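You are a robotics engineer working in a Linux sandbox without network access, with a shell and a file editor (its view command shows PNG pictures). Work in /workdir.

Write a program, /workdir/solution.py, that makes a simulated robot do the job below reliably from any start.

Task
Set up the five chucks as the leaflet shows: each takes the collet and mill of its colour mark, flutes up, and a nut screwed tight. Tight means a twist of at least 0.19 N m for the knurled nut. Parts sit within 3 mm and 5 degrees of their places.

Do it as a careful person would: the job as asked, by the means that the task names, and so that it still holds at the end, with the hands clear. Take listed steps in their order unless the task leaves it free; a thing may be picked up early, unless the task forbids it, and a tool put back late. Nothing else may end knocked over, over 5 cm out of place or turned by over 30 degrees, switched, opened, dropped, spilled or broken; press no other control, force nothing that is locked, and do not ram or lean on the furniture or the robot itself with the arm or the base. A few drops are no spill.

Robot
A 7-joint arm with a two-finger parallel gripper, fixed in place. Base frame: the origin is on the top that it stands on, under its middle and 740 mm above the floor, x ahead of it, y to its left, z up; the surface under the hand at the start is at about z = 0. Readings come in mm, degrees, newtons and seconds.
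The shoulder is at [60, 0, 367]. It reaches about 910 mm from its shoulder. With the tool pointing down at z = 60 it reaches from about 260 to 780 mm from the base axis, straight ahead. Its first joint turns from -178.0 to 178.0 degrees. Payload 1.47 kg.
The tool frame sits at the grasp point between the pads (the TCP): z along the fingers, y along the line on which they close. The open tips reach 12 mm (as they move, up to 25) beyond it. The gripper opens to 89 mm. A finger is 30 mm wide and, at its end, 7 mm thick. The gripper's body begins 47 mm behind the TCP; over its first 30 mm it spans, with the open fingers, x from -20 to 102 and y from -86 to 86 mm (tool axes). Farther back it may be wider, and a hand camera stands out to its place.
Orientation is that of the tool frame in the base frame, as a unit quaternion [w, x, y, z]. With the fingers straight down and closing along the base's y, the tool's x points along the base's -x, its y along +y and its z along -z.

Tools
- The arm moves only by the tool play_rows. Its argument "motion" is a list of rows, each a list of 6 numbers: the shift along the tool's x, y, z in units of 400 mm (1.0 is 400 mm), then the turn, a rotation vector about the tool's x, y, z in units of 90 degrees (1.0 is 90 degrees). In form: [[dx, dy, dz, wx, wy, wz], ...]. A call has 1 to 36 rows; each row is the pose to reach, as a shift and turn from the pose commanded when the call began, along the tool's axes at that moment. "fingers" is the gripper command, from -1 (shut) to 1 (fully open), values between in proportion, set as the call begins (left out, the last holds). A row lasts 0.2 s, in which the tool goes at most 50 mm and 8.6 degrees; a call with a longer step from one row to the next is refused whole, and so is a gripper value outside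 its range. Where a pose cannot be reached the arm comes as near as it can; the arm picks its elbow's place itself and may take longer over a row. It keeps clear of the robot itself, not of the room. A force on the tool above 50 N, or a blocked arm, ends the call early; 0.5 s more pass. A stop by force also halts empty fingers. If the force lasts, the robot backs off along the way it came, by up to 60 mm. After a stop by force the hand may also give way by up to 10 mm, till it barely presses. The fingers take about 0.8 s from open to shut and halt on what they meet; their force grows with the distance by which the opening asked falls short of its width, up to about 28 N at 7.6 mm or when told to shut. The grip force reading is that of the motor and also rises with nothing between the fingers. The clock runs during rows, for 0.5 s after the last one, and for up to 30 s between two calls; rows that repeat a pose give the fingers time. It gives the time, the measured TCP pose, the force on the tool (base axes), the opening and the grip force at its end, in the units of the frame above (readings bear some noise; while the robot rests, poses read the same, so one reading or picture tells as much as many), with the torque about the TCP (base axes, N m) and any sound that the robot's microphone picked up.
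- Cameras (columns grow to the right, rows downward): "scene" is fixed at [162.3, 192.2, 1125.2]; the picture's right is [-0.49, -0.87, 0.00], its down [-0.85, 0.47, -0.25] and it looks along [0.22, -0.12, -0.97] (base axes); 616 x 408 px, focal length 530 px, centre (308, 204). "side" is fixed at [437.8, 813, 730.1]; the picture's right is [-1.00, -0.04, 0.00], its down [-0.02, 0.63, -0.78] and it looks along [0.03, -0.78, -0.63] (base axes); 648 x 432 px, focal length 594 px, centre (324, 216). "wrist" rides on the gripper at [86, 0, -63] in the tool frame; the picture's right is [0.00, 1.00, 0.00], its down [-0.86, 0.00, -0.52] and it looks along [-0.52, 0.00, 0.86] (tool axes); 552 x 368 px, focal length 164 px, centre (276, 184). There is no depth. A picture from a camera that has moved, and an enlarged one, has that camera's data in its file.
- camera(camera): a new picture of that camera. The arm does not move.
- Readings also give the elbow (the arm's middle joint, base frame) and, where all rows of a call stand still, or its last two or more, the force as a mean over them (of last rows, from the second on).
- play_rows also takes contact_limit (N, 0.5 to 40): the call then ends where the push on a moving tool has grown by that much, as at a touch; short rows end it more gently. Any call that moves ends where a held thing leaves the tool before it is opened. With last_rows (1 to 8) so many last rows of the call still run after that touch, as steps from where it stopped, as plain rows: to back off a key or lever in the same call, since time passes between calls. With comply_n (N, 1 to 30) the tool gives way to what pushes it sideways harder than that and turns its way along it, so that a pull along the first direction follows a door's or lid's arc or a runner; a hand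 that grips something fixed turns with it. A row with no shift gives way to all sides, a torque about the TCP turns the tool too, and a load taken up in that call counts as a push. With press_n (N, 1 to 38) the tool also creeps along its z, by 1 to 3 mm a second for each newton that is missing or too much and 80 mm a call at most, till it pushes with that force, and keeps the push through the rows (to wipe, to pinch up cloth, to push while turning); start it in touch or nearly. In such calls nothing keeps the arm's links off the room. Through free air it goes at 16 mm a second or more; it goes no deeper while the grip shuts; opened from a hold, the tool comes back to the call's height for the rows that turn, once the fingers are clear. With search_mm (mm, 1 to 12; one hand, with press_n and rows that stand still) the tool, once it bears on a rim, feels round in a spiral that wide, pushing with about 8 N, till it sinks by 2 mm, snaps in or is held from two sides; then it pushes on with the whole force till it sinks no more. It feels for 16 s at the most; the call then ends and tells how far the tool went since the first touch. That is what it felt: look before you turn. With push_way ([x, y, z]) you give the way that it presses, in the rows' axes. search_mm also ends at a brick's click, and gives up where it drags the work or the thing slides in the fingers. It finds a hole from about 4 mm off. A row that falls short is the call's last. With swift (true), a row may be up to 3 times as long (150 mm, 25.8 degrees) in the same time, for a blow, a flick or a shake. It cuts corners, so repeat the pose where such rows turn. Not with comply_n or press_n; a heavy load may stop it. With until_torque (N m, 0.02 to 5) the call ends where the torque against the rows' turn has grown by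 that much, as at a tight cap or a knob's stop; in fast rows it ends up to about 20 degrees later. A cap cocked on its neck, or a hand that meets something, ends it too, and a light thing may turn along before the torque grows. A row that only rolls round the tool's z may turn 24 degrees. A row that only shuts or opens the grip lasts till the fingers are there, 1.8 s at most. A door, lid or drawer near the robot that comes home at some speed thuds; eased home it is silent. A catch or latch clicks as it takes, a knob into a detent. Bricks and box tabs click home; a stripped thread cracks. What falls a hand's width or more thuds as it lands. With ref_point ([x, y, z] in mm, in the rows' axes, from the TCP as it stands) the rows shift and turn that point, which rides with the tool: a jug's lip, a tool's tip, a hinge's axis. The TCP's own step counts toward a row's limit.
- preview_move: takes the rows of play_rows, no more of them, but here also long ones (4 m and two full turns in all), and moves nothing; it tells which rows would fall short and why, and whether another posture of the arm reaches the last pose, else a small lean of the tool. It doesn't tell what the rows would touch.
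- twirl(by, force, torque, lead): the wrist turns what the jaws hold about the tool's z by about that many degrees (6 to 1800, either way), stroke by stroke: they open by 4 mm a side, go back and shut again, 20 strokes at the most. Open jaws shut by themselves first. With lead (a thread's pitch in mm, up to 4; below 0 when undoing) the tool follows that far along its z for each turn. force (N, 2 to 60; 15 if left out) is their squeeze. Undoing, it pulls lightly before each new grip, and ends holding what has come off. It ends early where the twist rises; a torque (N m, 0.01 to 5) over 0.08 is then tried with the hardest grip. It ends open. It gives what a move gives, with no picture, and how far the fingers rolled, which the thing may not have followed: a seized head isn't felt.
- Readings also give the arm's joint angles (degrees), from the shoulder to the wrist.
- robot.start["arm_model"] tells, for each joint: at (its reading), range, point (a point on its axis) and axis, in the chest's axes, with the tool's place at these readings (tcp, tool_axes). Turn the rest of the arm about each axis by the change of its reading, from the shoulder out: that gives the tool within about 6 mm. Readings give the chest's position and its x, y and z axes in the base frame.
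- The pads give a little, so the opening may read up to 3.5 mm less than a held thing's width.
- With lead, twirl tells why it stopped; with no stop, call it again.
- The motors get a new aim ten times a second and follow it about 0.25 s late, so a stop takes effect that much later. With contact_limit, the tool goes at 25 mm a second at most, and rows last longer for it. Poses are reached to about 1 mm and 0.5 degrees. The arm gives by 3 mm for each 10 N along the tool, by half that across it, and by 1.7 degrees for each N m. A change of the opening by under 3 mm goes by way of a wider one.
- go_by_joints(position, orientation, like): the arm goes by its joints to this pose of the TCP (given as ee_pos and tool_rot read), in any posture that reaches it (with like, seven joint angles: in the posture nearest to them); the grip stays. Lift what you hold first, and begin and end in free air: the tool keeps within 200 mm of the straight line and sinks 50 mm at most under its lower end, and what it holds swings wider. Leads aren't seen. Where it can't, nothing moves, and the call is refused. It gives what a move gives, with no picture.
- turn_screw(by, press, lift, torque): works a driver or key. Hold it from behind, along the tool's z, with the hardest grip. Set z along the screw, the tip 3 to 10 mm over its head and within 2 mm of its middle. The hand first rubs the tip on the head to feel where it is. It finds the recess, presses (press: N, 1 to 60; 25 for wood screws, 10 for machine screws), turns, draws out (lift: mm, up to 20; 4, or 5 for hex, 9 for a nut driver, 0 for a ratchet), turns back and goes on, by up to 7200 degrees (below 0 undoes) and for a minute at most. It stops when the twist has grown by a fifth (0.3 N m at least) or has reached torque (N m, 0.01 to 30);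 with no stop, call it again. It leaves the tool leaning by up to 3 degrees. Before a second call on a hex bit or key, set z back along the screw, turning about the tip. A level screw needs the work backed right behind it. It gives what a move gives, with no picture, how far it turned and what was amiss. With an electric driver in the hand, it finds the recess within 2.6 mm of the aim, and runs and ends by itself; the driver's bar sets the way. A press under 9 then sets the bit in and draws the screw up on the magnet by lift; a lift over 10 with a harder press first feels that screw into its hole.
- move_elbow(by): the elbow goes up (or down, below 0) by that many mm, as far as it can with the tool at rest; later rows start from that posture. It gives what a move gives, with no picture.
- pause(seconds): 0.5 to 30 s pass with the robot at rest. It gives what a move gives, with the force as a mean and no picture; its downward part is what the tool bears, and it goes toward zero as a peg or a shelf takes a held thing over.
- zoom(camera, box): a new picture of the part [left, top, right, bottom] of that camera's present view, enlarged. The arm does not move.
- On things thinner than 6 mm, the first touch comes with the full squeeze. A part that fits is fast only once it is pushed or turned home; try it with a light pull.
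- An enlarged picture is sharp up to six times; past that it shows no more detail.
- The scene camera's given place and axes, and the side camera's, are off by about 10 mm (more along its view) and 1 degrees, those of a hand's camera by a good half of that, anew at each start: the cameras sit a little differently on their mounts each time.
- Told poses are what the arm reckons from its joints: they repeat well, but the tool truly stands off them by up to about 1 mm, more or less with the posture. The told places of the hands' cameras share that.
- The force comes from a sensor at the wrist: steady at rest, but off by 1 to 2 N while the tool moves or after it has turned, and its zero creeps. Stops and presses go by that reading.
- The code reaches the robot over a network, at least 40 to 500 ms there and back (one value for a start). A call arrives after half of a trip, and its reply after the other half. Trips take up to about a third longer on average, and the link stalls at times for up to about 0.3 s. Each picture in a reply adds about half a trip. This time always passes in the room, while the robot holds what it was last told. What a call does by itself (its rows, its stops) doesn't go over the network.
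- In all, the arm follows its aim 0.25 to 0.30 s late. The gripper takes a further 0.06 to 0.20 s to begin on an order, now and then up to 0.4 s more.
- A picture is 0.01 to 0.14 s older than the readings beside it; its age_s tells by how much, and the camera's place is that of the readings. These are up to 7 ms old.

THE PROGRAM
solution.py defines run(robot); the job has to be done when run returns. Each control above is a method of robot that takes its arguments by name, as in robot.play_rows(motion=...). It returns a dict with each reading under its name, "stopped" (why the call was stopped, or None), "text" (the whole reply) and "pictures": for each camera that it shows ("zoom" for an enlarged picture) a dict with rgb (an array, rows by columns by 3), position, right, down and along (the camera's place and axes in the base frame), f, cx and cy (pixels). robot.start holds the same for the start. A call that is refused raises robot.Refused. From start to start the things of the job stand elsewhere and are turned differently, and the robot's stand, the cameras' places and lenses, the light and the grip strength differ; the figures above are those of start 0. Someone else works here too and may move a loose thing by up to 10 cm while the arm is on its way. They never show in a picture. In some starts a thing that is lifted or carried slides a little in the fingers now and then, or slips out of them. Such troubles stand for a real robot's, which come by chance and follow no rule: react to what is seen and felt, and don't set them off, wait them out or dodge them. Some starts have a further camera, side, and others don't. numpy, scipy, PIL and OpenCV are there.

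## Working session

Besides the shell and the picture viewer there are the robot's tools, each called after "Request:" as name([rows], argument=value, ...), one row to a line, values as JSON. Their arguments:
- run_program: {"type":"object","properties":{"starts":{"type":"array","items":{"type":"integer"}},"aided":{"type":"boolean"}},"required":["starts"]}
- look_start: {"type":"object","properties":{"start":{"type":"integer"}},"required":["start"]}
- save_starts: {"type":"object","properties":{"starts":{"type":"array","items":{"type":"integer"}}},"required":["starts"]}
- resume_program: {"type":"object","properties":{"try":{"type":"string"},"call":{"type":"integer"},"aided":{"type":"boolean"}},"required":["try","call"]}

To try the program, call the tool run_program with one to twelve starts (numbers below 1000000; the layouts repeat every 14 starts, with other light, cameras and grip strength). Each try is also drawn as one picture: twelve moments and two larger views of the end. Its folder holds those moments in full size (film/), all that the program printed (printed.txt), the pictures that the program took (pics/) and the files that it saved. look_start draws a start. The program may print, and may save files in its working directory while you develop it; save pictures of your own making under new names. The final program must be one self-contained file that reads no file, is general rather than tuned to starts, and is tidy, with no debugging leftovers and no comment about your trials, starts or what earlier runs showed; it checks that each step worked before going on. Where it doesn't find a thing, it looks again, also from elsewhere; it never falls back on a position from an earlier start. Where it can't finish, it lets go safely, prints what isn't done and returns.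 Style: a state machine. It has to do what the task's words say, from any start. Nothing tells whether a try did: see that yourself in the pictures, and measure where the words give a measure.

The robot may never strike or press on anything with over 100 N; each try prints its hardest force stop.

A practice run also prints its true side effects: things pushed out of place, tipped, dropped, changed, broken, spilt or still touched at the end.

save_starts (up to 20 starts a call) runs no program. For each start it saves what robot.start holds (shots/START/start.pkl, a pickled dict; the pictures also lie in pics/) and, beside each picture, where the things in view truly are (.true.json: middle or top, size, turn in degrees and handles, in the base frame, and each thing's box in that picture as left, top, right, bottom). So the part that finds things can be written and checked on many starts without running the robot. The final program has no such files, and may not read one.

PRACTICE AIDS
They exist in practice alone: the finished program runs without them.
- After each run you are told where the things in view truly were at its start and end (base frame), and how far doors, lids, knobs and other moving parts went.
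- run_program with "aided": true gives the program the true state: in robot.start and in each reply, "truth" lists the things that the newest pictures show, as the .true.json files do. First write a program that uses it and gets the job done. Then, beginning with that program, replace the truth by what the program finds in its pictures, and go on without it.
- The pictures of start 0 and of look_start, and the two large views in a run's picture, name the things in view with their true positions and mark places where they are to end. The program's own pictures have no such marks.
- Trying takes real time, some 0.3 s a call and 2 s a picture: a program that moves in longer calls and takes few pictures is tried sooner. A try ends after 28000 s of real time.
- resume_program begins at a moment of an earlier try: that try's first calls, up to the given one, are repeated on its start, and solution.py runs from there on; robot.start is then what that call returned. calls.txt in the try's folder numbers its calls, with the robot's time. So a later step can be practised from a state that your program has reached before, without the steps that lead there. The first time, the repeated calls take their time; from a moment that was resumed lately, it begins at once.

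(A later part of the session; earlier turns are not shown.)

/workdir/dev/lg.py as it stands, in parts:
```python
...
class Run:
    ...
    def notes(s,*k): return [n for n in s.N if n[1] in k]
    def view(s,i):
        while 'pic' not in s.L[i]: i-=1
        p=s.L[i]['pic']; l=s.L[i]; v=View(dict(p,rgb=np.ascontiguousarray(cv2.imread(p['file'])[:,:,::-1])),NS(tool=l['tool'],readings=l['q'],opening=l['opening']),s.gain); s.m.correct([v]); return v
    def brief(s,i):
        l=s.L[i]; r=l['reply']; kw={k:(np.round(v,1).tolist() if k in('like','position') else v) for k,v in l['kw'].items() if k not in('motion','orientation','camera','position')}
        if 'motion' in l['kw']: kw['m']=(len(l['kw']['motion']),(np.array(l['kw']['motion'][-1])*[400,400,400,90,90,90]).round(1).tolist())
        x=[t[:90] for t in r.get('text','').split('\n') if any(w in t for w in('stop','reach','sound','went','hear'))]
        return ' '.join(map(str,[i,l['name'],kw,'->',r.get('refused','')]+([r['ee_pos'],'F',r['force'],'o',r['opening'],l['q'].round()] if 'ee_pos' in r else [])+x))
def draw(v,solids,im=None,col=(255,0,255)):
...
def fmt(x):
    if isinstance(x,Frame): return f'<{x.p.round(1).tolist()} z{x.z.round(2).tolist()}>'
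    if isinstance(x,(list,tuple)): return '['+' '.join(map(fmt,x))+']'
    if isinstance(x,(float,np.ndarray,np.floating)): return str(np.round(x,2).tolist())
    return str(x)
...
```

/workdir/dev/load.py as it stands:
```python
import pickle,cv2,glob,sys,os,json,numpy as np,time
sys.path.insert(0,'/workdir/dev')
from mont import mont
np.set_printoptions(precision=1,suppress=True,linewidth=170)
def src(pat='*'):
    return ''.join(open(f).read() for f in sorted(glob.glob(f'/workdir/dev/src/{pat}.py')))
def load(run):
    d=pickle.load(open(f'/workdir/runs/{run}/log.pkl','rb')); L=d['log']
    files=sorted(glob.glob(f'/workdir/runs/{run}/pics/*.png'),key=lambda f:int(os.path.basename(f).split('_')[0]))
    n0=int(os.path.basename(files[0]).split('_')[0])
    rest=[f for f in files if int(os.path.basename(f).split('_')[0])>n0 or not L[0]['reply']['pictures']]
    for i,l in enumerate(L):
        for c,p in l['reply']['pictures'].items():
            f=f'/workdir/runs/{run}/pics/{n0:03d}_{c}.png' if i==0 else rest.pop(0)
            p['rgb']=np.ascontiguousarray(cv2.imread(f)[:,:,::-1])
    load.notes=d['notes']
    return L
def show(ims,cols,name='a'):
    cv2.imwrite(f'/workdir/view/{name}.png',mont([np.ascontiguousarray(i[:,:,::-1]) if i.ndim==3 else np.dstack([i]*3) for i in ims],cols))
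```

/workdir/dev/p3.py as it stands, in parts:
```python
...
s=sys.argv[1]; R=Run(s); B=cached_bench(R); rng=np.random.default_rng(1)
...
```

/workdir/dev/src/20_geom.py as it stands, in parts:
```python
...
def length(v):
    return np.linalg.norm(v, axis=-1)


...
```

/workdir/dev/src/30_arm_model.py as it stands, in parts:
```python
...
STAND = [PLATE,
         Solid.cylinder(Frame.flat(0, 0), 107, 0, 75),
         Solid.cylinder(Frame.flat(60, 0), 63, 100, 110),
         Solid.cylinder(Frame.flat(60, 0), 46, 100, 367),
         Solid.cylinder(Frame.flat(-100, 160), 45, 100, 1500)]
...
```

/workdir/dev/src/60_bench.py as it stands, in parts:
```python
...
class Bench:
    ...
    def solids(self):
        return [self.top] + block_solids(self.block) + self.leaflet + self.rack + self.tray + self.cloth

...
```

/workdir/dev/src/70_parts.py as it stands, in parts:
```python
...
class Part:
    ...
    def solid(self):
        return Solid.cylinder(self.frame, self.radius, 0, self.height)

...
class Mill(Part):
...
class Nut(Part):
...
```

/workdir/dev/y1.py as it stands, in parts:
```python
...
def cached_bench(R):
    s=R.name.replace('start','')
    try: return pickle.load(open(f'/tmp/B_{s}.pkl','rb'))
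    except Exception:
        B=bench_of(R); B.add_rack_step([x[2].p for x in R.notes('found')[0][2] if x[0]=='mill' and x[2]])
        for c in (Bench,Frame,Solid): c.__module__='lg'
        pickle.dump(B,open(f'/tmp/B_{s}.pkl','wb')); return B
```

View /workdir/view/a.png

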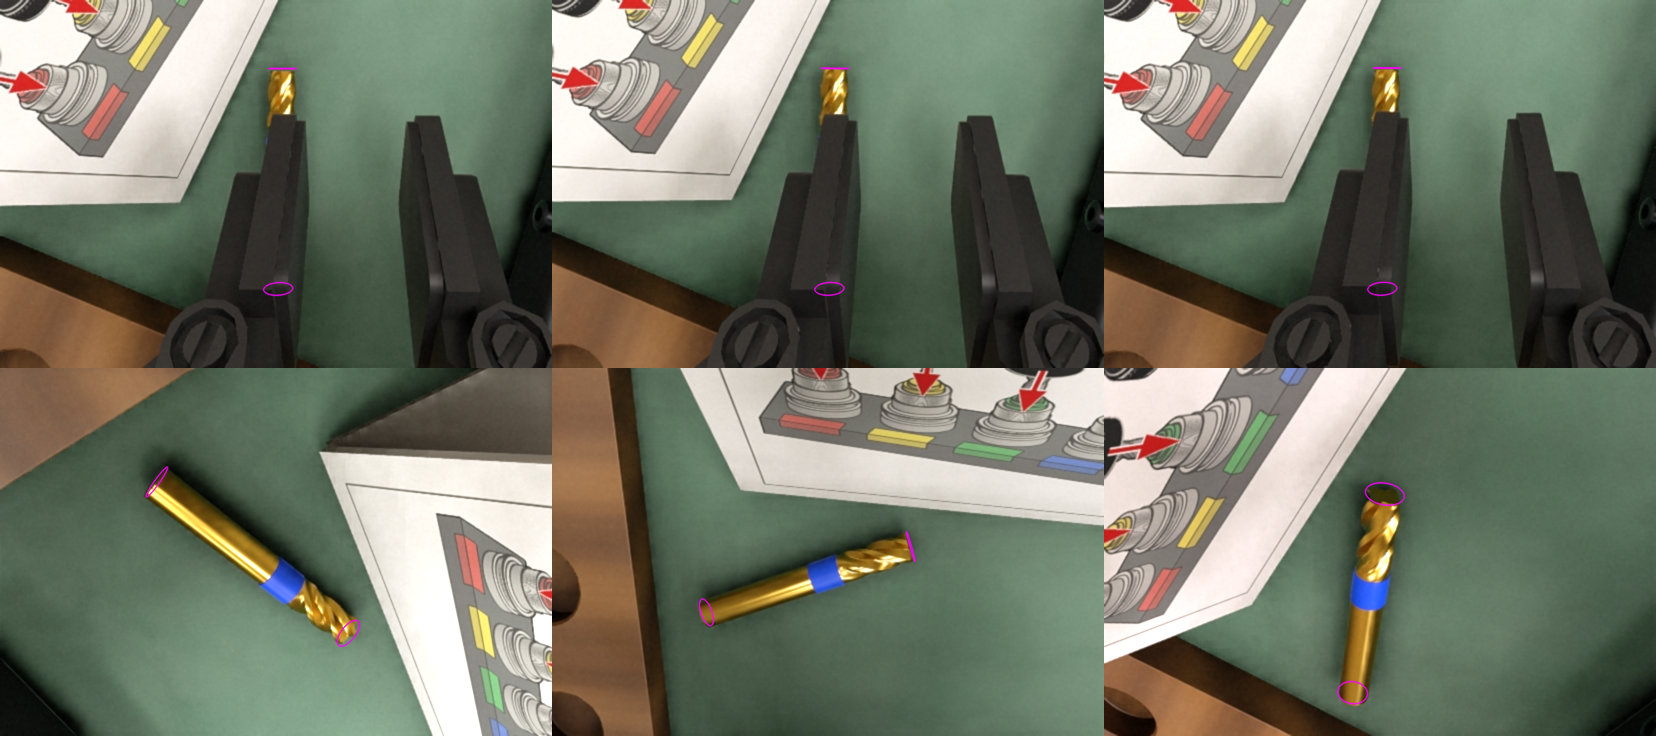

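```bash
cd /workdir/dev; cat src/50_vision.py
```

```text
# ------------------------------------------------------------------ vision

WRIST_CAMERA = Frame(np.array([86., 0., -63.4]), rot(1, -31.15) @ rot(2, 90))
MAT_COLOUR = np.array([88, 110, 90], np.float32)
ANY = (-2, -1, 998, 999)
# In a picture balanced on the mat: the hue, how far from it a shade is full and where it
# has faded, then saturation and value, each as: begins, full, still full, faded.
SHADES = {
    "red": (0, 9, 16, (.3, .5, 2, 3), (20, 40, 998, 999)),
    "yellow": (52, 8, 16, (.3, .5, 2, 3), (25, 150, 998, 999)),
    "green": (119, 15, 25, (.29, .44, 2, 3), (14, 28, 998, 999)),
    "blue": (228, 14, 24, (.3, .5, 2, 3), (20, 40, 998, 999)),
    "white": (0, 180, 181, (-2, -1, .13, .17), (115, 140, 998, 999)),
    "pale": (0, 180, 181, (-2, -1, .1, .15), (55, 150, 998, 999)),
    "cream": (38, 15, 25, (-2, -1, .27, .35), (55, 150, 998, 999)),
    "wood": (25, 9, 12, (.2, .3, 2, 3), (20, 30, 998, 999)),
    "mat": (126, 25, 38, (.1, .15, .33, .41), (24, 36, 998, 999)),
    "black": (0, 180, 181, ANY, (-2, -1, 22, 36)),
    "grey": (0, 180, 181, (-2, -1, .1, .16), (-2, -1, 110, 140)),
    "slate": (245, 60, 80, (-2, -1, .3, .4), (-2, -1, 70, 100)),
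}
DARK = "black grey slate"


def shade_of(colour):
    return "pale cream" if colour == "white" else colour


def tones_of(rgb):
    return np.log(rgb + 20)


def mat_pixels(rgb):
    r, g, b = np.moveaxis(rgb + 1, -1, 0)
    green = 2 * g / (r + b)
    return (g > 40) & (green > 1.12) & (green < 1.45) & (g > 1.04 * np.maximum(r, b))


class Mount:
    """Corrects the wrist camera's told poses.

    error holds the camera's shift and turn on the hand, then the errors of the joints' readings.
    """
    SPREAD = np.repeat([6, .7, .12], [3, 3, 7])

    def __init__(self):
        self.error = np.zeros(len(self.SPREAD))
        self.offsets = []

    def compare(self, camera, tool):
        self.offsets.append(camera.p - tool.point(WRIST_CAMERA.p))

    def on_hand(self):
        return WRIST_CAMERA @ Frame(self.error[:3], turn(self.error[3:6]))

    def true(self, view, error):
        told = view.told.moved(-np.mean(self.offsets, 0))
        return drift(view.readings, error[6:]) @ told @ Frame(error[:3], turn(error[3:6]))

    def correct(self, views):
        for view in views:
            view.camera = self.true(view, self.error)
            view.tool = view.camera @ self.on_hand().inverse()


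class View:
    """A picture, balanced on the mat's colour, with the camera that took it; that may ride on an arm."""

    def __init__(self, picture, arm=None, gain=1.):
        u, _, vt = np.linalg.svd(np.c_[picture["right"], picture["down"], picture["along"]])
        self.camera = self.told = Frame(np.array(picture["position"], float), u @ vt)
        self.focal, self.centre = picture["f"], np.array([picture["cx"], picture["cy"]]) - .5
        self.tool, self.readings, self.opening = (arm.tool, arm.readings, arm.opening) if arm else (None,) * 3
        self.raw, self.gain, self.masks = np.asarray(picture["rgb"], np.uint8), 1., {}
        mat = self.rgb[mat_pixels(self.rgb)]
        self.gain = MAT_COLOUR / np.median(mat, 0) if mat.size > .12 * self.raw.size else gain

    @property
    def rgb(self):
        return cv2.GaussianBlur(np.float32(self.raw), (0, 0), .7) * np.float32(self.gain)

    def project(self, points, camera=None):
        v = (camera or self.camera).local(points)
        return self.centre + self.focal * v[..., :2] / np.maximum(v[..., 2:], 1e-3)

    def on_level(self, pixels, z):
        """Where the rays through these pixels meet the height z."""
        camera, slope = self.camera, (pixels - self.centre) / self.focal
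        rays = slope @ camera.R[:, :2].T + camera.z
        return camera.p + rays * (z - camera.p[2]) / np.minimum(rays[..., 2:], -1e-3)

    def mask(self, shades):
        """How fully each pixel has one of the shades, which are named in one string; in bytes."""
        if shades not in self.masks:
            hue, saturation, value = cv2.split(cv2.cvtColor(self.rgb, cv2.COLOR_RGB2HSV))
            mask = np.zeros(hue.shape, np.float32)
            for middle, full, faded, saturations, values in (SHADES[name] for name in shades.split()):
                share = (np.interp(np.abs(wrap(hue - middle)), (full, faded), (1, 0))
                         * np.interp(saturation, saturations, (0, 1, 1, 0)) * np.interp(value, values, (0, 1, 1, 0)))
                np.maximum(mask, share, out=mask)
            self.masks[shades] = np.uint8(255 * mask + .5)
        return self.masks[shades]

    @cached_property
    def past_hand(self):
        """A mask of where the hand does not fill the picture."""
        free = np.full(self.raw.shape[:2], 255, np.uint8)
        if self.tool:
            half, tip = self.opening / 2, tip_reach(self.opening)
            pieces = [grid((-24, 24), (-56, 56), (-44, -75))]
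            for side in (np.ones(2), -np.ones(2)):
                root = grid((-17, 17), side * (half, half + 17), (tip - 11, tip - 40))
                pieces += [grid((-16, 16), side * (half - .5, half + 8.5), (tip + 1.5, tip - 40)), root,
                           np.r_[root[1::2], grid((-20, 20), side * (10, 66 + half / 2), (-48, -75))]]
            for piece in pieces:
                self.blot(free, self.tool.points(piece))
        return free

    def blot(self, image, points):
        """Clears an image of this view's size within the outline of the points."""
        if (self.camera.local(points)[:, 2] > 0).any():
            corners = np.clip(self.project(points), -2e4, 2e4)
            cv2.fillConvexPoly(image, cv2.convexHull(corners.astype(np.int32)), 0)

    def change(self, former):
        """How fully each pixel differs from a former view that was taken from the same place."""
        pixels = former.project(self.on_level(np.indices(self.raw.shape[1::-1]).T, 20))
        low, high = (sample(bound(tones_of(former.rgb), np.ones((3, 3))), pixels) for bound in (cv2.erode, cv2.dilate))
        tones = tones_of(self.rgb)
        tones -= np.median(tones - (low + high) / 2, (0, 1))
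        change = np.interp(np.maximum(low - tones, tones - high).max(-1), (.12, .3), (0, 1))
        return np.float32(change * (sample(former.past_hand, pixels) > .99))

    def sees(self, points, screens=()):
        """1 for points within the picture that neither the hand nor a screen hides."""
        seen = sample(self.past_hand, self.project(points))
        for screen in screens:
            seen = seen * ~hides(screen, self.camera.p, points)
        return seen

    def shows(self, shades, points):
        return sample(self.mask(shades), self.project(points))


class Eyes:
    """Takes pictures with the wrist camera."""

    def __init__(self, arm):
        self.arm, self.mount, self.gain = arm, Mount(), 1.
        self.lens = self.view(arm.robot.start["pictures"]["wrist"])
        self.size = np.array(self.lens.raw.shape[1::-1])

    def view(self, picture):
        view = View(picture, self.arm, self.gain)
        self.mount.compare(view.told, self.arm.told)
        self.mount.correct([view])
        return view

    def whole(self):
        view = self.view(self.arm.robot.camera(camera="wrist")["pictures"]["wrist"])
        self.gain = view.gain
        return view

    def zoom(self, middle, share):
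        """The part of the picture round middle that is this share of it wide and high."""
        middle = np.clip(middle, share / 2, 1 - share / 2)
        box = np.r_[(middle - share / 2) * self.size, (middle + share / 2) * self.size]
        return self.view(self.arm.robot.zoom(camera="wrist", box=[round(v) for v in box.tolist()])["pictures"]["zoom"])

    def on(self, points, margin=0.):
        """As large a picture as takes in these points, with a margin round them."""
        points = (points[:, None] + circle(margin, 0, 8)).reshape(-1, 3)
        camera = self.arm.tool @ self.mount.on_hand()
        places = np.clip(self.lens.project(points, camera) / self.size, 0, 1)
        return self.zoom((places.min(0) + places.max(0)) / 2, max(np.ptp(places, axis=0).max(), 1 / 6))


def sample(image, pixels):
    """The image's values at the pixels, which may lie between its own; 0 outside it, 1 for a full byte."""
    flat = np.clip(pixels.reshape(-1, 2), -9, 9999).astype(np.float32)
    sheet = np.pad(flat, ((0, -len(flat) % 1024), (0, 0))).reshape(-1, 1024, 2)
    values = cv2.remap(image, sheet, None, cv2.INTER_LINEAR).reshape((-1,) + image.shape[2:])
    values = values[:len(flat)].reshape(pixels.shape[:-1] + image.shape[2:])
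    return values / np.float32(255) if image.dtype == np.uint8 else values


def hides(solid, eye, points):
    """Whether the box round a solid lies between the eye and the points."""
    start = solid.frame.local(eye)
    ray = solid.frame.local(points) - start + 1e-9
    enter, leave = 0., 1.
    for k in range(3):
        a, b = ((bound[k] - start[..., k]) / ray[..., k] for bound in (solid.low, solid.high))
        enter, leave = np.maximum(enter, np.minimum(a, b)), np.minimum(leave, np.maximum(a, b))
    return enter < leave


def votes(views, shades, points, screens=()):
    """For each shade and point, the share of the views of the point that show the shade."""
    shown, seen = 0., .2
    for view in views:
        pixels, in_sight = view.project(points), view.sees(points, screens)
        shown = shown + in_sight * np.array([sample(view.mask(shade), pixels) for shade in shades])
        seen = seen + in_sight
    return shown / seen


def flat_frames(poses):
    return Frame(np.c_[poses[:, :2], np.zeros(len(poses))], rot(2, poses[:, 2]))


def match(views, pattern, frames, screens=()):
    """How well a pattern, a list of shades, points and weight, fits at each frame."""
    return sum(weight * votes(views, [shades], frames.points(points), screens)[0].mean(-1)
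               for shades, points, weight in pattern)


def search(score, poses, steps, keep=30, rounds=7):
    """Narrows poses (x, y, yaw) down to the best frame; gives it with its score."""
    moves = grid(*[(-1, 0, 1)] * 3) * steps
    for k in range(rounds):
        scores = np.concatenate([score(flat_frames(poses[i:i + 2000])) for i in range(0, len(poses), 2000)])
        best = poses[np.argsort(-scores)[:keep]]
        poses = np.unique((best[:, None] + moves * .55 ** (k + 1)).reshape(-1, 3).round(3), axis=0)
    return Frame.flat(*best[0]), scores.max()


def blobs(view, shades, z, least, most):
    """The middles, at height z, of the patches of these shades whose area is in range."""
    mask = (view.mask(shades) & view.past_hand) // 255
    _, _, stats, middles = cv2.connectedComponentsWithStats(mask)
    places = view.on_level(middles[1:], z)
    areas = stats[1:, cv2.CC_STAT_AREA] * (view.camera.local(places)[:, 2] / view.focal) ** 2
    return places[(areas > least) & (areas < most)]


class Edge(NamedTuple):
    """Points along a thing's edge, points just inside them, and the inside's shade.

    The shade may also be "lighter", "darker" or "any".
    """
    points: np.ndarray
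    along: np.ndarray
    inside: np.ndarray
    shade: str


def trace(view, frame, edge, reach, screens):
    """Finds an edge in a view within reach mm: gives pixels, normals and which hold."""
    points = frame.points(edge.points)
    pixels = view.project(points)
    normals = unit(view.project(frame.points(edge.points + .2 * edge.along)) - pixels)[:, ::-1] * [1, -1]
    inward = view.project(frame.points(edge.inside)) - pixels
    normals *= np.where((normals * inward).sum(1) > 0, -1, 1)[:, None]
    scale = view.focal / max(view.camera.local(points.mean(0))[2], 40)
    span = np.ceil(max(reach * scale, 2)) + 3
    offsets = np.arange(-span, span + .1, .5)
    probes = pixels[:, None] + offsets[:, None] * normals[:, None]
    rgb = sample(view.rgb, probes)
    if edge.shade in ("lighter", "darker", "any"):
        level = np.log(rgb.max(-1) + 12) * (-1 if edge.shade == "darker" else 1)
    else:
        level = sample(view.mask(edge.shade), probes)
    step = level[:, :-10] - level[:, 10:]
    step = np.clip(np.abs(step) if edge.shade == "any" else step, 0, 1)
    slope = length(rgb[:, 7:-3] - rgb[:, 3:-7])
    free = sample(view.past_hand, probes) > .99
    strength = slope * step * (free[:, :-10] & free[:, 10:])
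    rows = np.arange(len(pixels))
    best = np.clip((strength * (1 - .4 * np.abs(offsets[5:-5]) / span)).argmax(1), 1, strength.shape[1] - 2)
    before, peak, after = (slope[rows, best + k] for k in (-1, 0, 1))
    shift = offsets[best + 5] + .5 * np.clip(.5 * (after - before) / np.maximum(2 * peak - before - after, 1e-3), -1, 1)
    seen = view.sees(points, screens) > .99
    return pixels + shift[:, None] * normals, normals, seen, seen & (strength[rows, best] > .6), scale


def align(start, spread, sightings, reaches, screens=()):
    """Adjusts parameters, from start and within about spread of zero, until edges fit.

    sightings(parameters) lists view, camera, frame and a maker of edges. Gives the
    parameters and the share of the edge points in sight that fit.
    """
    values = np.array(start, float)
    for reach in reaches:
        traced = [[(edge.points, *trace(view, frame, edge, reach, screens)) for edge in edges()]
                  for view, _, frame, edges in sightings(values)]

        def misses(trial):
            return np.concatenate([((view.project(frame.points(points), camera) - pixels) * normals).sum(1)[found]
                                   for (view, camera, frame, _), lines in zip(sightings(trial), traced)
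                                   for points, pixels, normals, _, found, _ in lines])

        lines = sum(traced, [])
        scale = np.mean([line[-1] for line in lines])
        soft = max(.7, reach * scale / 4)

        def residuals(trial):
            miss = misses(trial) / soft
            return np.r_[np.sign(miss) * np.sqrt(np.log1p(miss ** 2)), trial / spread]

        values = least_squares(residuals, values, x_scale=spread, max_nfev=12, method="trf").x
    in_sight = sum(line[3].sum() for line in lines)
    least = .25 * max(sum(len(line[0]) for line in lines) for lines in traced)
    return values, (np.abs(misses(values)) < max(1., .35 * scale)).sum() / max(in_sight, least)
```

```bash
cd /workdir/dev; cat > /tmp/a.py <<'E'
from lg import *
R=Run('020_166')
for n in R.notes('locate','examine','option','change','lead','state','drop'):
    if 175<=n[0]<=420 and (n[1]!='state' or n[2] in('SURVEY','RECHECK')) and (n[1] not in ('locate','option') or n[0]<256): print(fmt(n))
for k in range(248,258): print(R.brief(k))
E
./py /tmp/a.py
```

```text
[177 drop mill of the red chuck [621.0, 349.84, 176.52] 0.0]
[183 state RECHECK mill of the red chuck]
[189 examine mill red <[661.7, 313.7, 0.1] z[0.0, -0.0, 1.0]> 0.21 0 [611.35, 305.93, 59.0] 3]
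[189 state SURVEY mill of the red chuck]
[229 lead mill red 0.68 <[694.8, 345.1, 6.0] z[-0.26, 0.97, 0.0]>]
[229 change [679.01, 403.49, 10.0] 0.57]
[229 change [664.87, 355.41, 60.0] 0.48]
[229 change [729.92, 380.86, 10.0] 0.39]
[229 change [809.12, 510.97, 35.0] 0.38]
[235 examine mill red <[696.5, 347.2, 5.4] z[-0.27, 0.96, -0.0]> 0.29 0 [679.01, 403.49, 10.0] 3]
[242 examine mill red <[697.1, 347.7, 5.7] z[-0.28, 0.96, 0.0]> 0.67 0 [664.87, 355.41, 60.0] 3]
[248 examine mill red <[686.1, 438.1, 6.1] z[-0.05, -1.0, 0.0]> 0.18 0 [667.35, 379.2, 46.5] 3]
[248 option 110.0 0 3 True 19.28]
[251 locate mill red <[696.3, 348.2, 5.7] z[-0.27, 0.96, 0.0]> 0.87 0.53]
[258 state RECHECK mill of the red chuck]
[266 examine mill red <[682.4, 431.7, 8.7] z[-0.03, -1.0, -0.0]> 0.09 0 [683.68, 392.97, 5.65] 3]
[266 state SURVEY mill of the red chuck]
[307 lead mill red 0.68 <[702.8, 350.7, 6.0] z[-0.5, 0.87, 0.0]>]
[307 change [718.61, 375.2, 35.0] 0.57]
[307 change [817.6, 462.89, 35.0] 0.51]
[307 change [845.89, 508.14, 10.0] 0.5]
[307 change [701.64, 460.06, 10.0] 0.46]
[313 examine mill red <[637.5, 399.9, 10.8] z[0.95, -0.3, 0.0]> 0.25 0 [718.61, 375.2, 35.0] 3]
[319 examine mill red <[740.6, 421.0, 50.1] z[1.0, -0.07, 0.0]> 0.08 0 [817.6, 462.89, 35.0] 3]
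[327 examine mill red <[683.0, 438.5, 8.0] z[-0.06, -1.0, -0.0]> 0.22 0 [679.6, 390.93, 6.0] 3]
[333 examine mill red <[678.1, 437.9, 8.8] z[0.05, -1.0, -0.0]> 0.28 0 [663.11, 379.2, 46.5] 3]
[345 lead mill red 0.68 <[702.8, 350.7, 6.0] z[-0.5, 0.87, 0.0]>]
[345 change [718.61, 375.2, 35.0] 0.57]
[345 change [817.6, 462.89, 35.0] 0.51]
[345 change [845.89, 508.14, 10.0] 0.5]
[345 change [701.64, 460.06, 10.0] 0.46]
[353 examine mill red <[796.0, 438.5, 9.3] z[-0.1, 0.99, 0.0]> 0.08 0 [845.89, 508.14, 10.0] 3]
[370 lead mill red 0.68 <[702.8, 350.7, 6.0] z[-0.5, 0.87, 0.0]>]
[370 change [718.61, 375.2, 35.0] 0.57]
[370 change [817.6, 462.89, 35.0] 0.51]
[370 change [845.89, 508.14, 10.0] 0.5]
[370 change [701.64, 460.06, 10.0] 0.46]
[376 examine mill red <[644.7, 444.3, 40.1] z[0.66, -0.75, 0.0]> 0.18 0 [701.64, 460.06, 10.0] 3]
[382 examine mill red <[505.7, 212.6, 7.4] z[0.0, -0.0, 1.0]> -0.08 0 [501.4, 232.95, 40.0] 3]
[412 drop mill of the green chuck [703.91, 273.28, 176.53] 0.0]
[418 state RECHECK mill of the green chuck]
248 play_rows {'fingers': -0.527027027027027, 'm': (1, [0.0, 0.0, 0.0, 0.0, 0.0, 0.0])} ->  [647.4, 340.9, 177.3] F [-0.5, -0.3, 0.1] o 21.2 [22. 44.  5. 82. 16. 46. 17.]
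249 go_by_joints {'like': [13.4, 52.8, 13.0, 78.9, 13.9, 41.1, -97.0]} ->  [670.2, 316.7, 115.6] F [0.1, -0.1, -1.2] o 21.2 [ 12.  53.  14.  79.  12.  41. -96.]
250 zoom {'box': [204, 87, 376, 201]} -> 
251 play_rows {'m': (3, [61.6, 23.3, 25.7, 0.0, -0.0, -0.0])} ->  [675.0, 386.2, 116.4] F [0.3, -0.3, -1.1] o 21.2 [ 20.  60.  13.  65.  10.  45. -89.]
252 play_rows {'contact_limit': 5, 'm': (2, [0.0, 0.0, 60.0, 0.0, 0.0, 0.0])} ->  [675.2, 408.8, 60.0] F [-0.4, 0.1, -0.1] o 21.2 [ 22.  70.  13.  56.   9.  44. -88.]
253 play_rows {'contact_limit': 5, 'm': (1, [-10.9, -4.1, 29.8, 0.0, 0.0, 0.0])} ->  [675.6, 409.0, 35.4] F [0.4, 0.4, 1.1] o 21.2 [ 23.  74.  13.  54.   9.  43. -88.] stopped in row 1: the force on the tool changed by as much as was asked; the commanded pos
254 pause {'seconds': 0.5} ->  [675.6, 408.8, 35.4] F [0.5, 0.5, 1.0] o 21.2 [ 23.  74.  13.  54.   9.  43. -88.]
255 play_rows {'fingers': -0.5045045045045045, 'm': (1, [0.0, 0.0, 0.0, 0.0, 0.0, 0.0])} ->  [675.6, 408.8, 35.4] F [0.5, 0.3, 1.0] o 21.2 [ 23.  74.  13.  54.   9.  43. -88.]
256 play_rows {'m': (2, [7.5, 2.9, -23.5, -0.1, -0.0, 0.1])} ->  [676.0, 407.4, 59.8] F [0.1, -0.1, 0.1] o 21.2 [ 22.  70.  14.  57.   9.  43. -88.]
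257 play_rows {'m': (3, [-0.0, 0.0, -60.0, 0.0, 0.0, 0.0])} ->  [673.7, 385.8, 115.6] F [0.1, 0.0, 0.0] o 21.2 [ 19.  60.  14.  66.   9.  44. -88.]
```

```bash
cd /workdir/dev; cat > /tmp/a.py <<'E'
from y1 import *
R=Run('020_166'); B=cached_bench(R)
ims=[]
p=Mill('red'); p.frame=[n for n in R.notes('locate') if n[0]==251][0][4]
for k in list(range(229,242))+[250]+list(range(258,266)):
    if 'pic' in R.L[k] and R.L[k]['name']=='zoom':
        v=R.view(k); ims.append(draw(v,B.rack,draw(v,[p.solid()]),(0,255,255)))
show(ims[:9],3)
print(fmt([(s.frame,s.low,s.high) for s in B.rack]))
E
./py /tmp/a.py
```

```text
[[<[676.5, 244.8, 0.0] z[0.0, 0.0, 1.0]> [-143 -75 0] [143 75 17]] [<[676.5, 244.8, 0.0] z[0.0, 0.0, 1.0]> [-143 0 0] [143 75 29]]]
```

View /workdir/view/a.png

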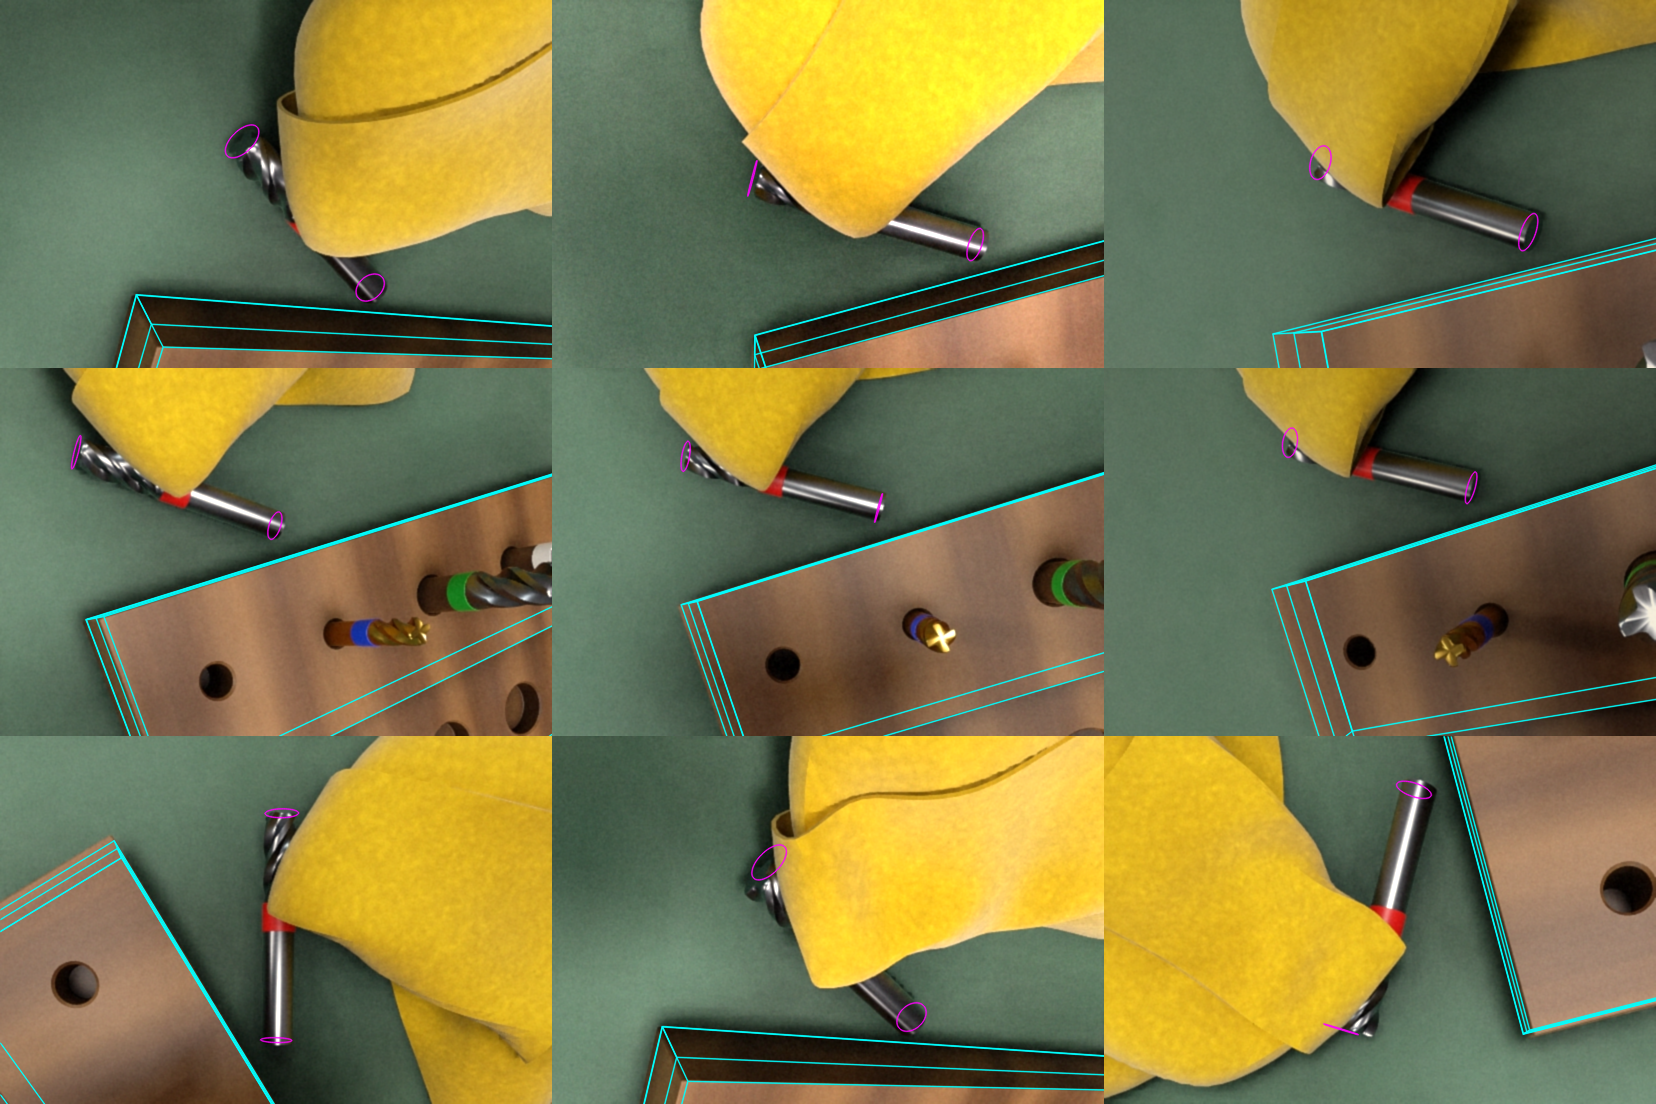

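```bash
cd /workdir/dev; cat > /tmp/a.py <<'E'
from y1 import *
R=Run('020_154'); B=cached_bench(R)
for n in R.notes('locate','examine','option','trouble','drop','state'):
    if (690<=n[0]<=750 or n[0]>1120) and (n[1]!='state' or n[2] in('SURVEY','PARK')): print(fmt(n))
ims=[]
for n in R.notes('examine'):
    if n[2]=='nut' and n[3]=='blue':
        p=Nut('blue'); p.frame=n[4]
        ims.append(draw(R.view(n[0]-1),[p.solid()]))
for n in R.notes('locate'):
    if n[2]=='nut' and n[3]=='blue':
        p=Nut('blue'); p.frame=n[4]
        ims.append(draw(R.view(n[0]-1),[p.solid()]))
print(len(ims))
show([cv2.resize(i,None,fx=.7,fy=.7) for i in ims[:20]],4)
E
./py /tmp/a.py
```

```text
[697 drop nut of the blue chuck [138.78, -344.53, 116.0] 0.07]
[701 trouble CARRY the nut of the blue chuck has left the fingers (on purpose)]
[709 examine nut blue <[163.3, -325.0, 7.3] z[-0.19, -0.18, 0.96]> 0.86 0 [181.4, -324.73, 38.0] 3]
[709 option 0 0 0 True 12.62]
[712 locate nut blue <[163.5, -324.4, 7.2] z[-0.21, -0.2, 0.96]> 0.97 0.86]
[718 state PARK nut of the blue chuck]
[724 option 0 0 0 False 0.35]
[727 locate nut blue <[156.3, -435.5, -0.0] z[-0.0, -0.0, 1.0]> 1.0 0.81]
[735 trouble CARRY a move by the joints ended early (the held thing left the tool; the commanded pose is now the measured one)]
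[743 examine nut blue <[343.3, -282.8, 24.9] z[-0.13, -0.99, -0.0]> 0.53 0 [287.67, -264.68, 38.0] 3]
[743 state SURVEY nut of the blue chuck]
[1123 locate nut blue <[342.0, -282.8, 26.8] z[-0.12, -0.99, -0.04]> 1.0 0.62]
[1129 state PARK nut of the blue chuck]
[1136 option -90.07 0 0 True 12.0]
[1140 locate nut blue <[315.9, -375.5, 26.5] z[-0.61, 0.79, -0.05]> 0.41 0.38]
[1140 trouble APPROACH the nut of the blue chuck rests otherwise than was thought]
[1149 examine nut blue <[316.1, -377.5, 26.0] z[-0.59, 0.8, 0.0]> 0.65 0 [309.2, -366.79, 25.94] 3]
[1149 state SURVEY nut of the blue chuck]
[1198 examine nut blue <[304.6, -359.0, 24.9] z[0.58, -0.81, -0.0]> 0.88 0 [315.25, -373.22, 10.0] 3]
[1198 option -90.0 0 0 True 17.33]
[1198 option 90.0 0 0 True 12.0]
[1201 locate nut blue <[303.9, -359.4, 26.5] z[0.58, -0.81, -0.01]> 0.82 0.64]
[1207 state PARK nut of the blue chuck]
[1214 trouble PARK the nut of the blue chuck had to be set down again]
[1216 option -89.75 0 0 True 12.0]
[1220 locate nut blue <[302.4, -390.4, 27.3] z[-0.54, 0.84, -0.01]> 0.15 0.08]
[1220 trouble APPROACH the nut of the blue chuck is not where it was]
[1228 examine nut blue <[331.8, -368.4, 25.7] z[-0.55, 0.84, -0.0]> 0.83 0 [297.44, -378.68, 27.22] 3]
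[1228 option -110.01 0 0 True 15.46]
[1228 option -70.01 0 0 True 14.61]
[1228 option -120.01 0 0 True 12.66]
[1231 locate nut blue <[331.2, -368.0, 27.1] z[-0.53, 0.85, -0.0]> 0.57 0.53]
[1237 state PARK nut of the blue chuck]
[1243 trouble PARK the nut of the blue chuck had to be set down again]
30
```

```bash
cd /workdir/dev; cat > /tmp/a.py <<'E'
from y1 import *
R=Run('020_154'); B=cached_bench(R)
ims=[]
for n in R.notes('examine','drop'):
    if 450<n[0]<540:
        print(fmt(n))
        if n[1]=='examine' and n[5]>.6:
          p=Mill('white'); p.frame=n[4]
          ims.append(draw(R.view(n[0]-1),[p.solid()]+STAND))
ks=[k for k in range(458,509) if R.L[k]['name']=='camera']
k=min(ks,key=lambda k:length(R.L[k]['tool'].p-p.frame.p))
ims=ims[:3]+[draw(R.view(k),[p.solid()]+B.solids()[1:])]
show(ims,2)
print(fmt([(s.frame,s.low,s.high,s.round) for s in STAND]))
E
./py /tmp/a.py; cat p3.py
```

```text
[454 drop mill of the white chuck [262.4, -116.63, 221.17] 0.99]
[509 examine mill white <[215.4, -70.2, 7.2] z[-0.77, 0.63, -0.0]> 1.04 0 [185.15, -45.12, 10.0] 3]
[518 examine mill white <[215.7, -70.3, 7.4] z[-0.78, 0.63, -0.0]> 0.99 0 [179.38, -40.78, 7.24] 3]
[[<[0.0, 0.0, 0.0] z[0.0, 0.0, 1.0]> [-145 -128 75] [135 205 100] False] [<[0.0, 0.0, 0.0] z[0.0, 0.0, 1.0]> [-107 -107 0] [107 107 75] True] [<[60.0, 0.0, 0.0] z[0.0, 0.0, 1.0]> [-63 -63 100] [63 63 110] True] [<[60.0, 0.0, 0.0] z[0.0, 0.0, 1.0]> [-46 -46 100] [46 46 367] True] [<[-100.0, 160.0, 0.0] z[0.0, 0.0, 1.0]> [-45 -45 100] [45 45 1500] True]]
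# how many resting places near the carry routes leave a lying part out of the hand's reach
from y1 import *
s=sys.argv[1]; R=Run(s); B=cached_bench(R); rng=np.random.default_rng(1)
sol=B.solids()+STAND+B.walls()
for c in COLOURS:
    o=Collet(c); o.frame=B.chuck(c,62); sol.append(o.solid())
from collections import Counter
C=Counter(); t0=time.time(); fixed=[x for x in sol if x is not B.top]
while time.time()-t0<250:
    p=Mill(COLOURS[rng.integers(5)])
    a=B.holes()[rng.integers(len(B.holes()))]; b=B.chuck(p.colour).p; x=(a+(b-a)*rng.random()+rng.normal(0,60,3))*[1,1,0]
    if B.level(x)>0: continue
    f=p.rest(90,rng.uniform(0,360)).moved(x)
    if gap(f,p.shape,fixed)<0: continue
    side=np.cross(f.z,UP); d=rng.exponential(60)
    for k in range(int(d)):      # rolls until it lies against something
        opts=[Frame(f.point(UP*h),rot(2,a))@Frame(-f.point(UP*h))@f for h,a in ((0,-1),(p.height,1))]+[f.moved(np.cross(f.z,UP))]
        opts=[o for o in opts[::-1] if gap(o,p.shape,fixed)>0]
        if not opts: break
        f=opts[0]
    p.frame=f
    if B.inset(f.p[None])[0]<10: C['off']+=1; continue
    if gap(f,p.shape,fixed)>25 and reach_of(f.p)<750: C['easy']+=1; continue
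    k='pick' if plan_transfer(p,B,sol) else 'nudge' if plan_nudge(p,sol).cost<30 else 'shove' if plan_shove(p,B,sol).path else 'nudge2' if plan_nudge(p,sol).path else 'none'
    C[k]+=1
    if k=='none': print('  none',B.block.local(f.point(UP*40)).round(),(f.z@B.block.R).round(1),'leaf',B.leaflet[1].frame.local(f.p).round(),reach_of(f.p).round())
print(s,dict(C))
```

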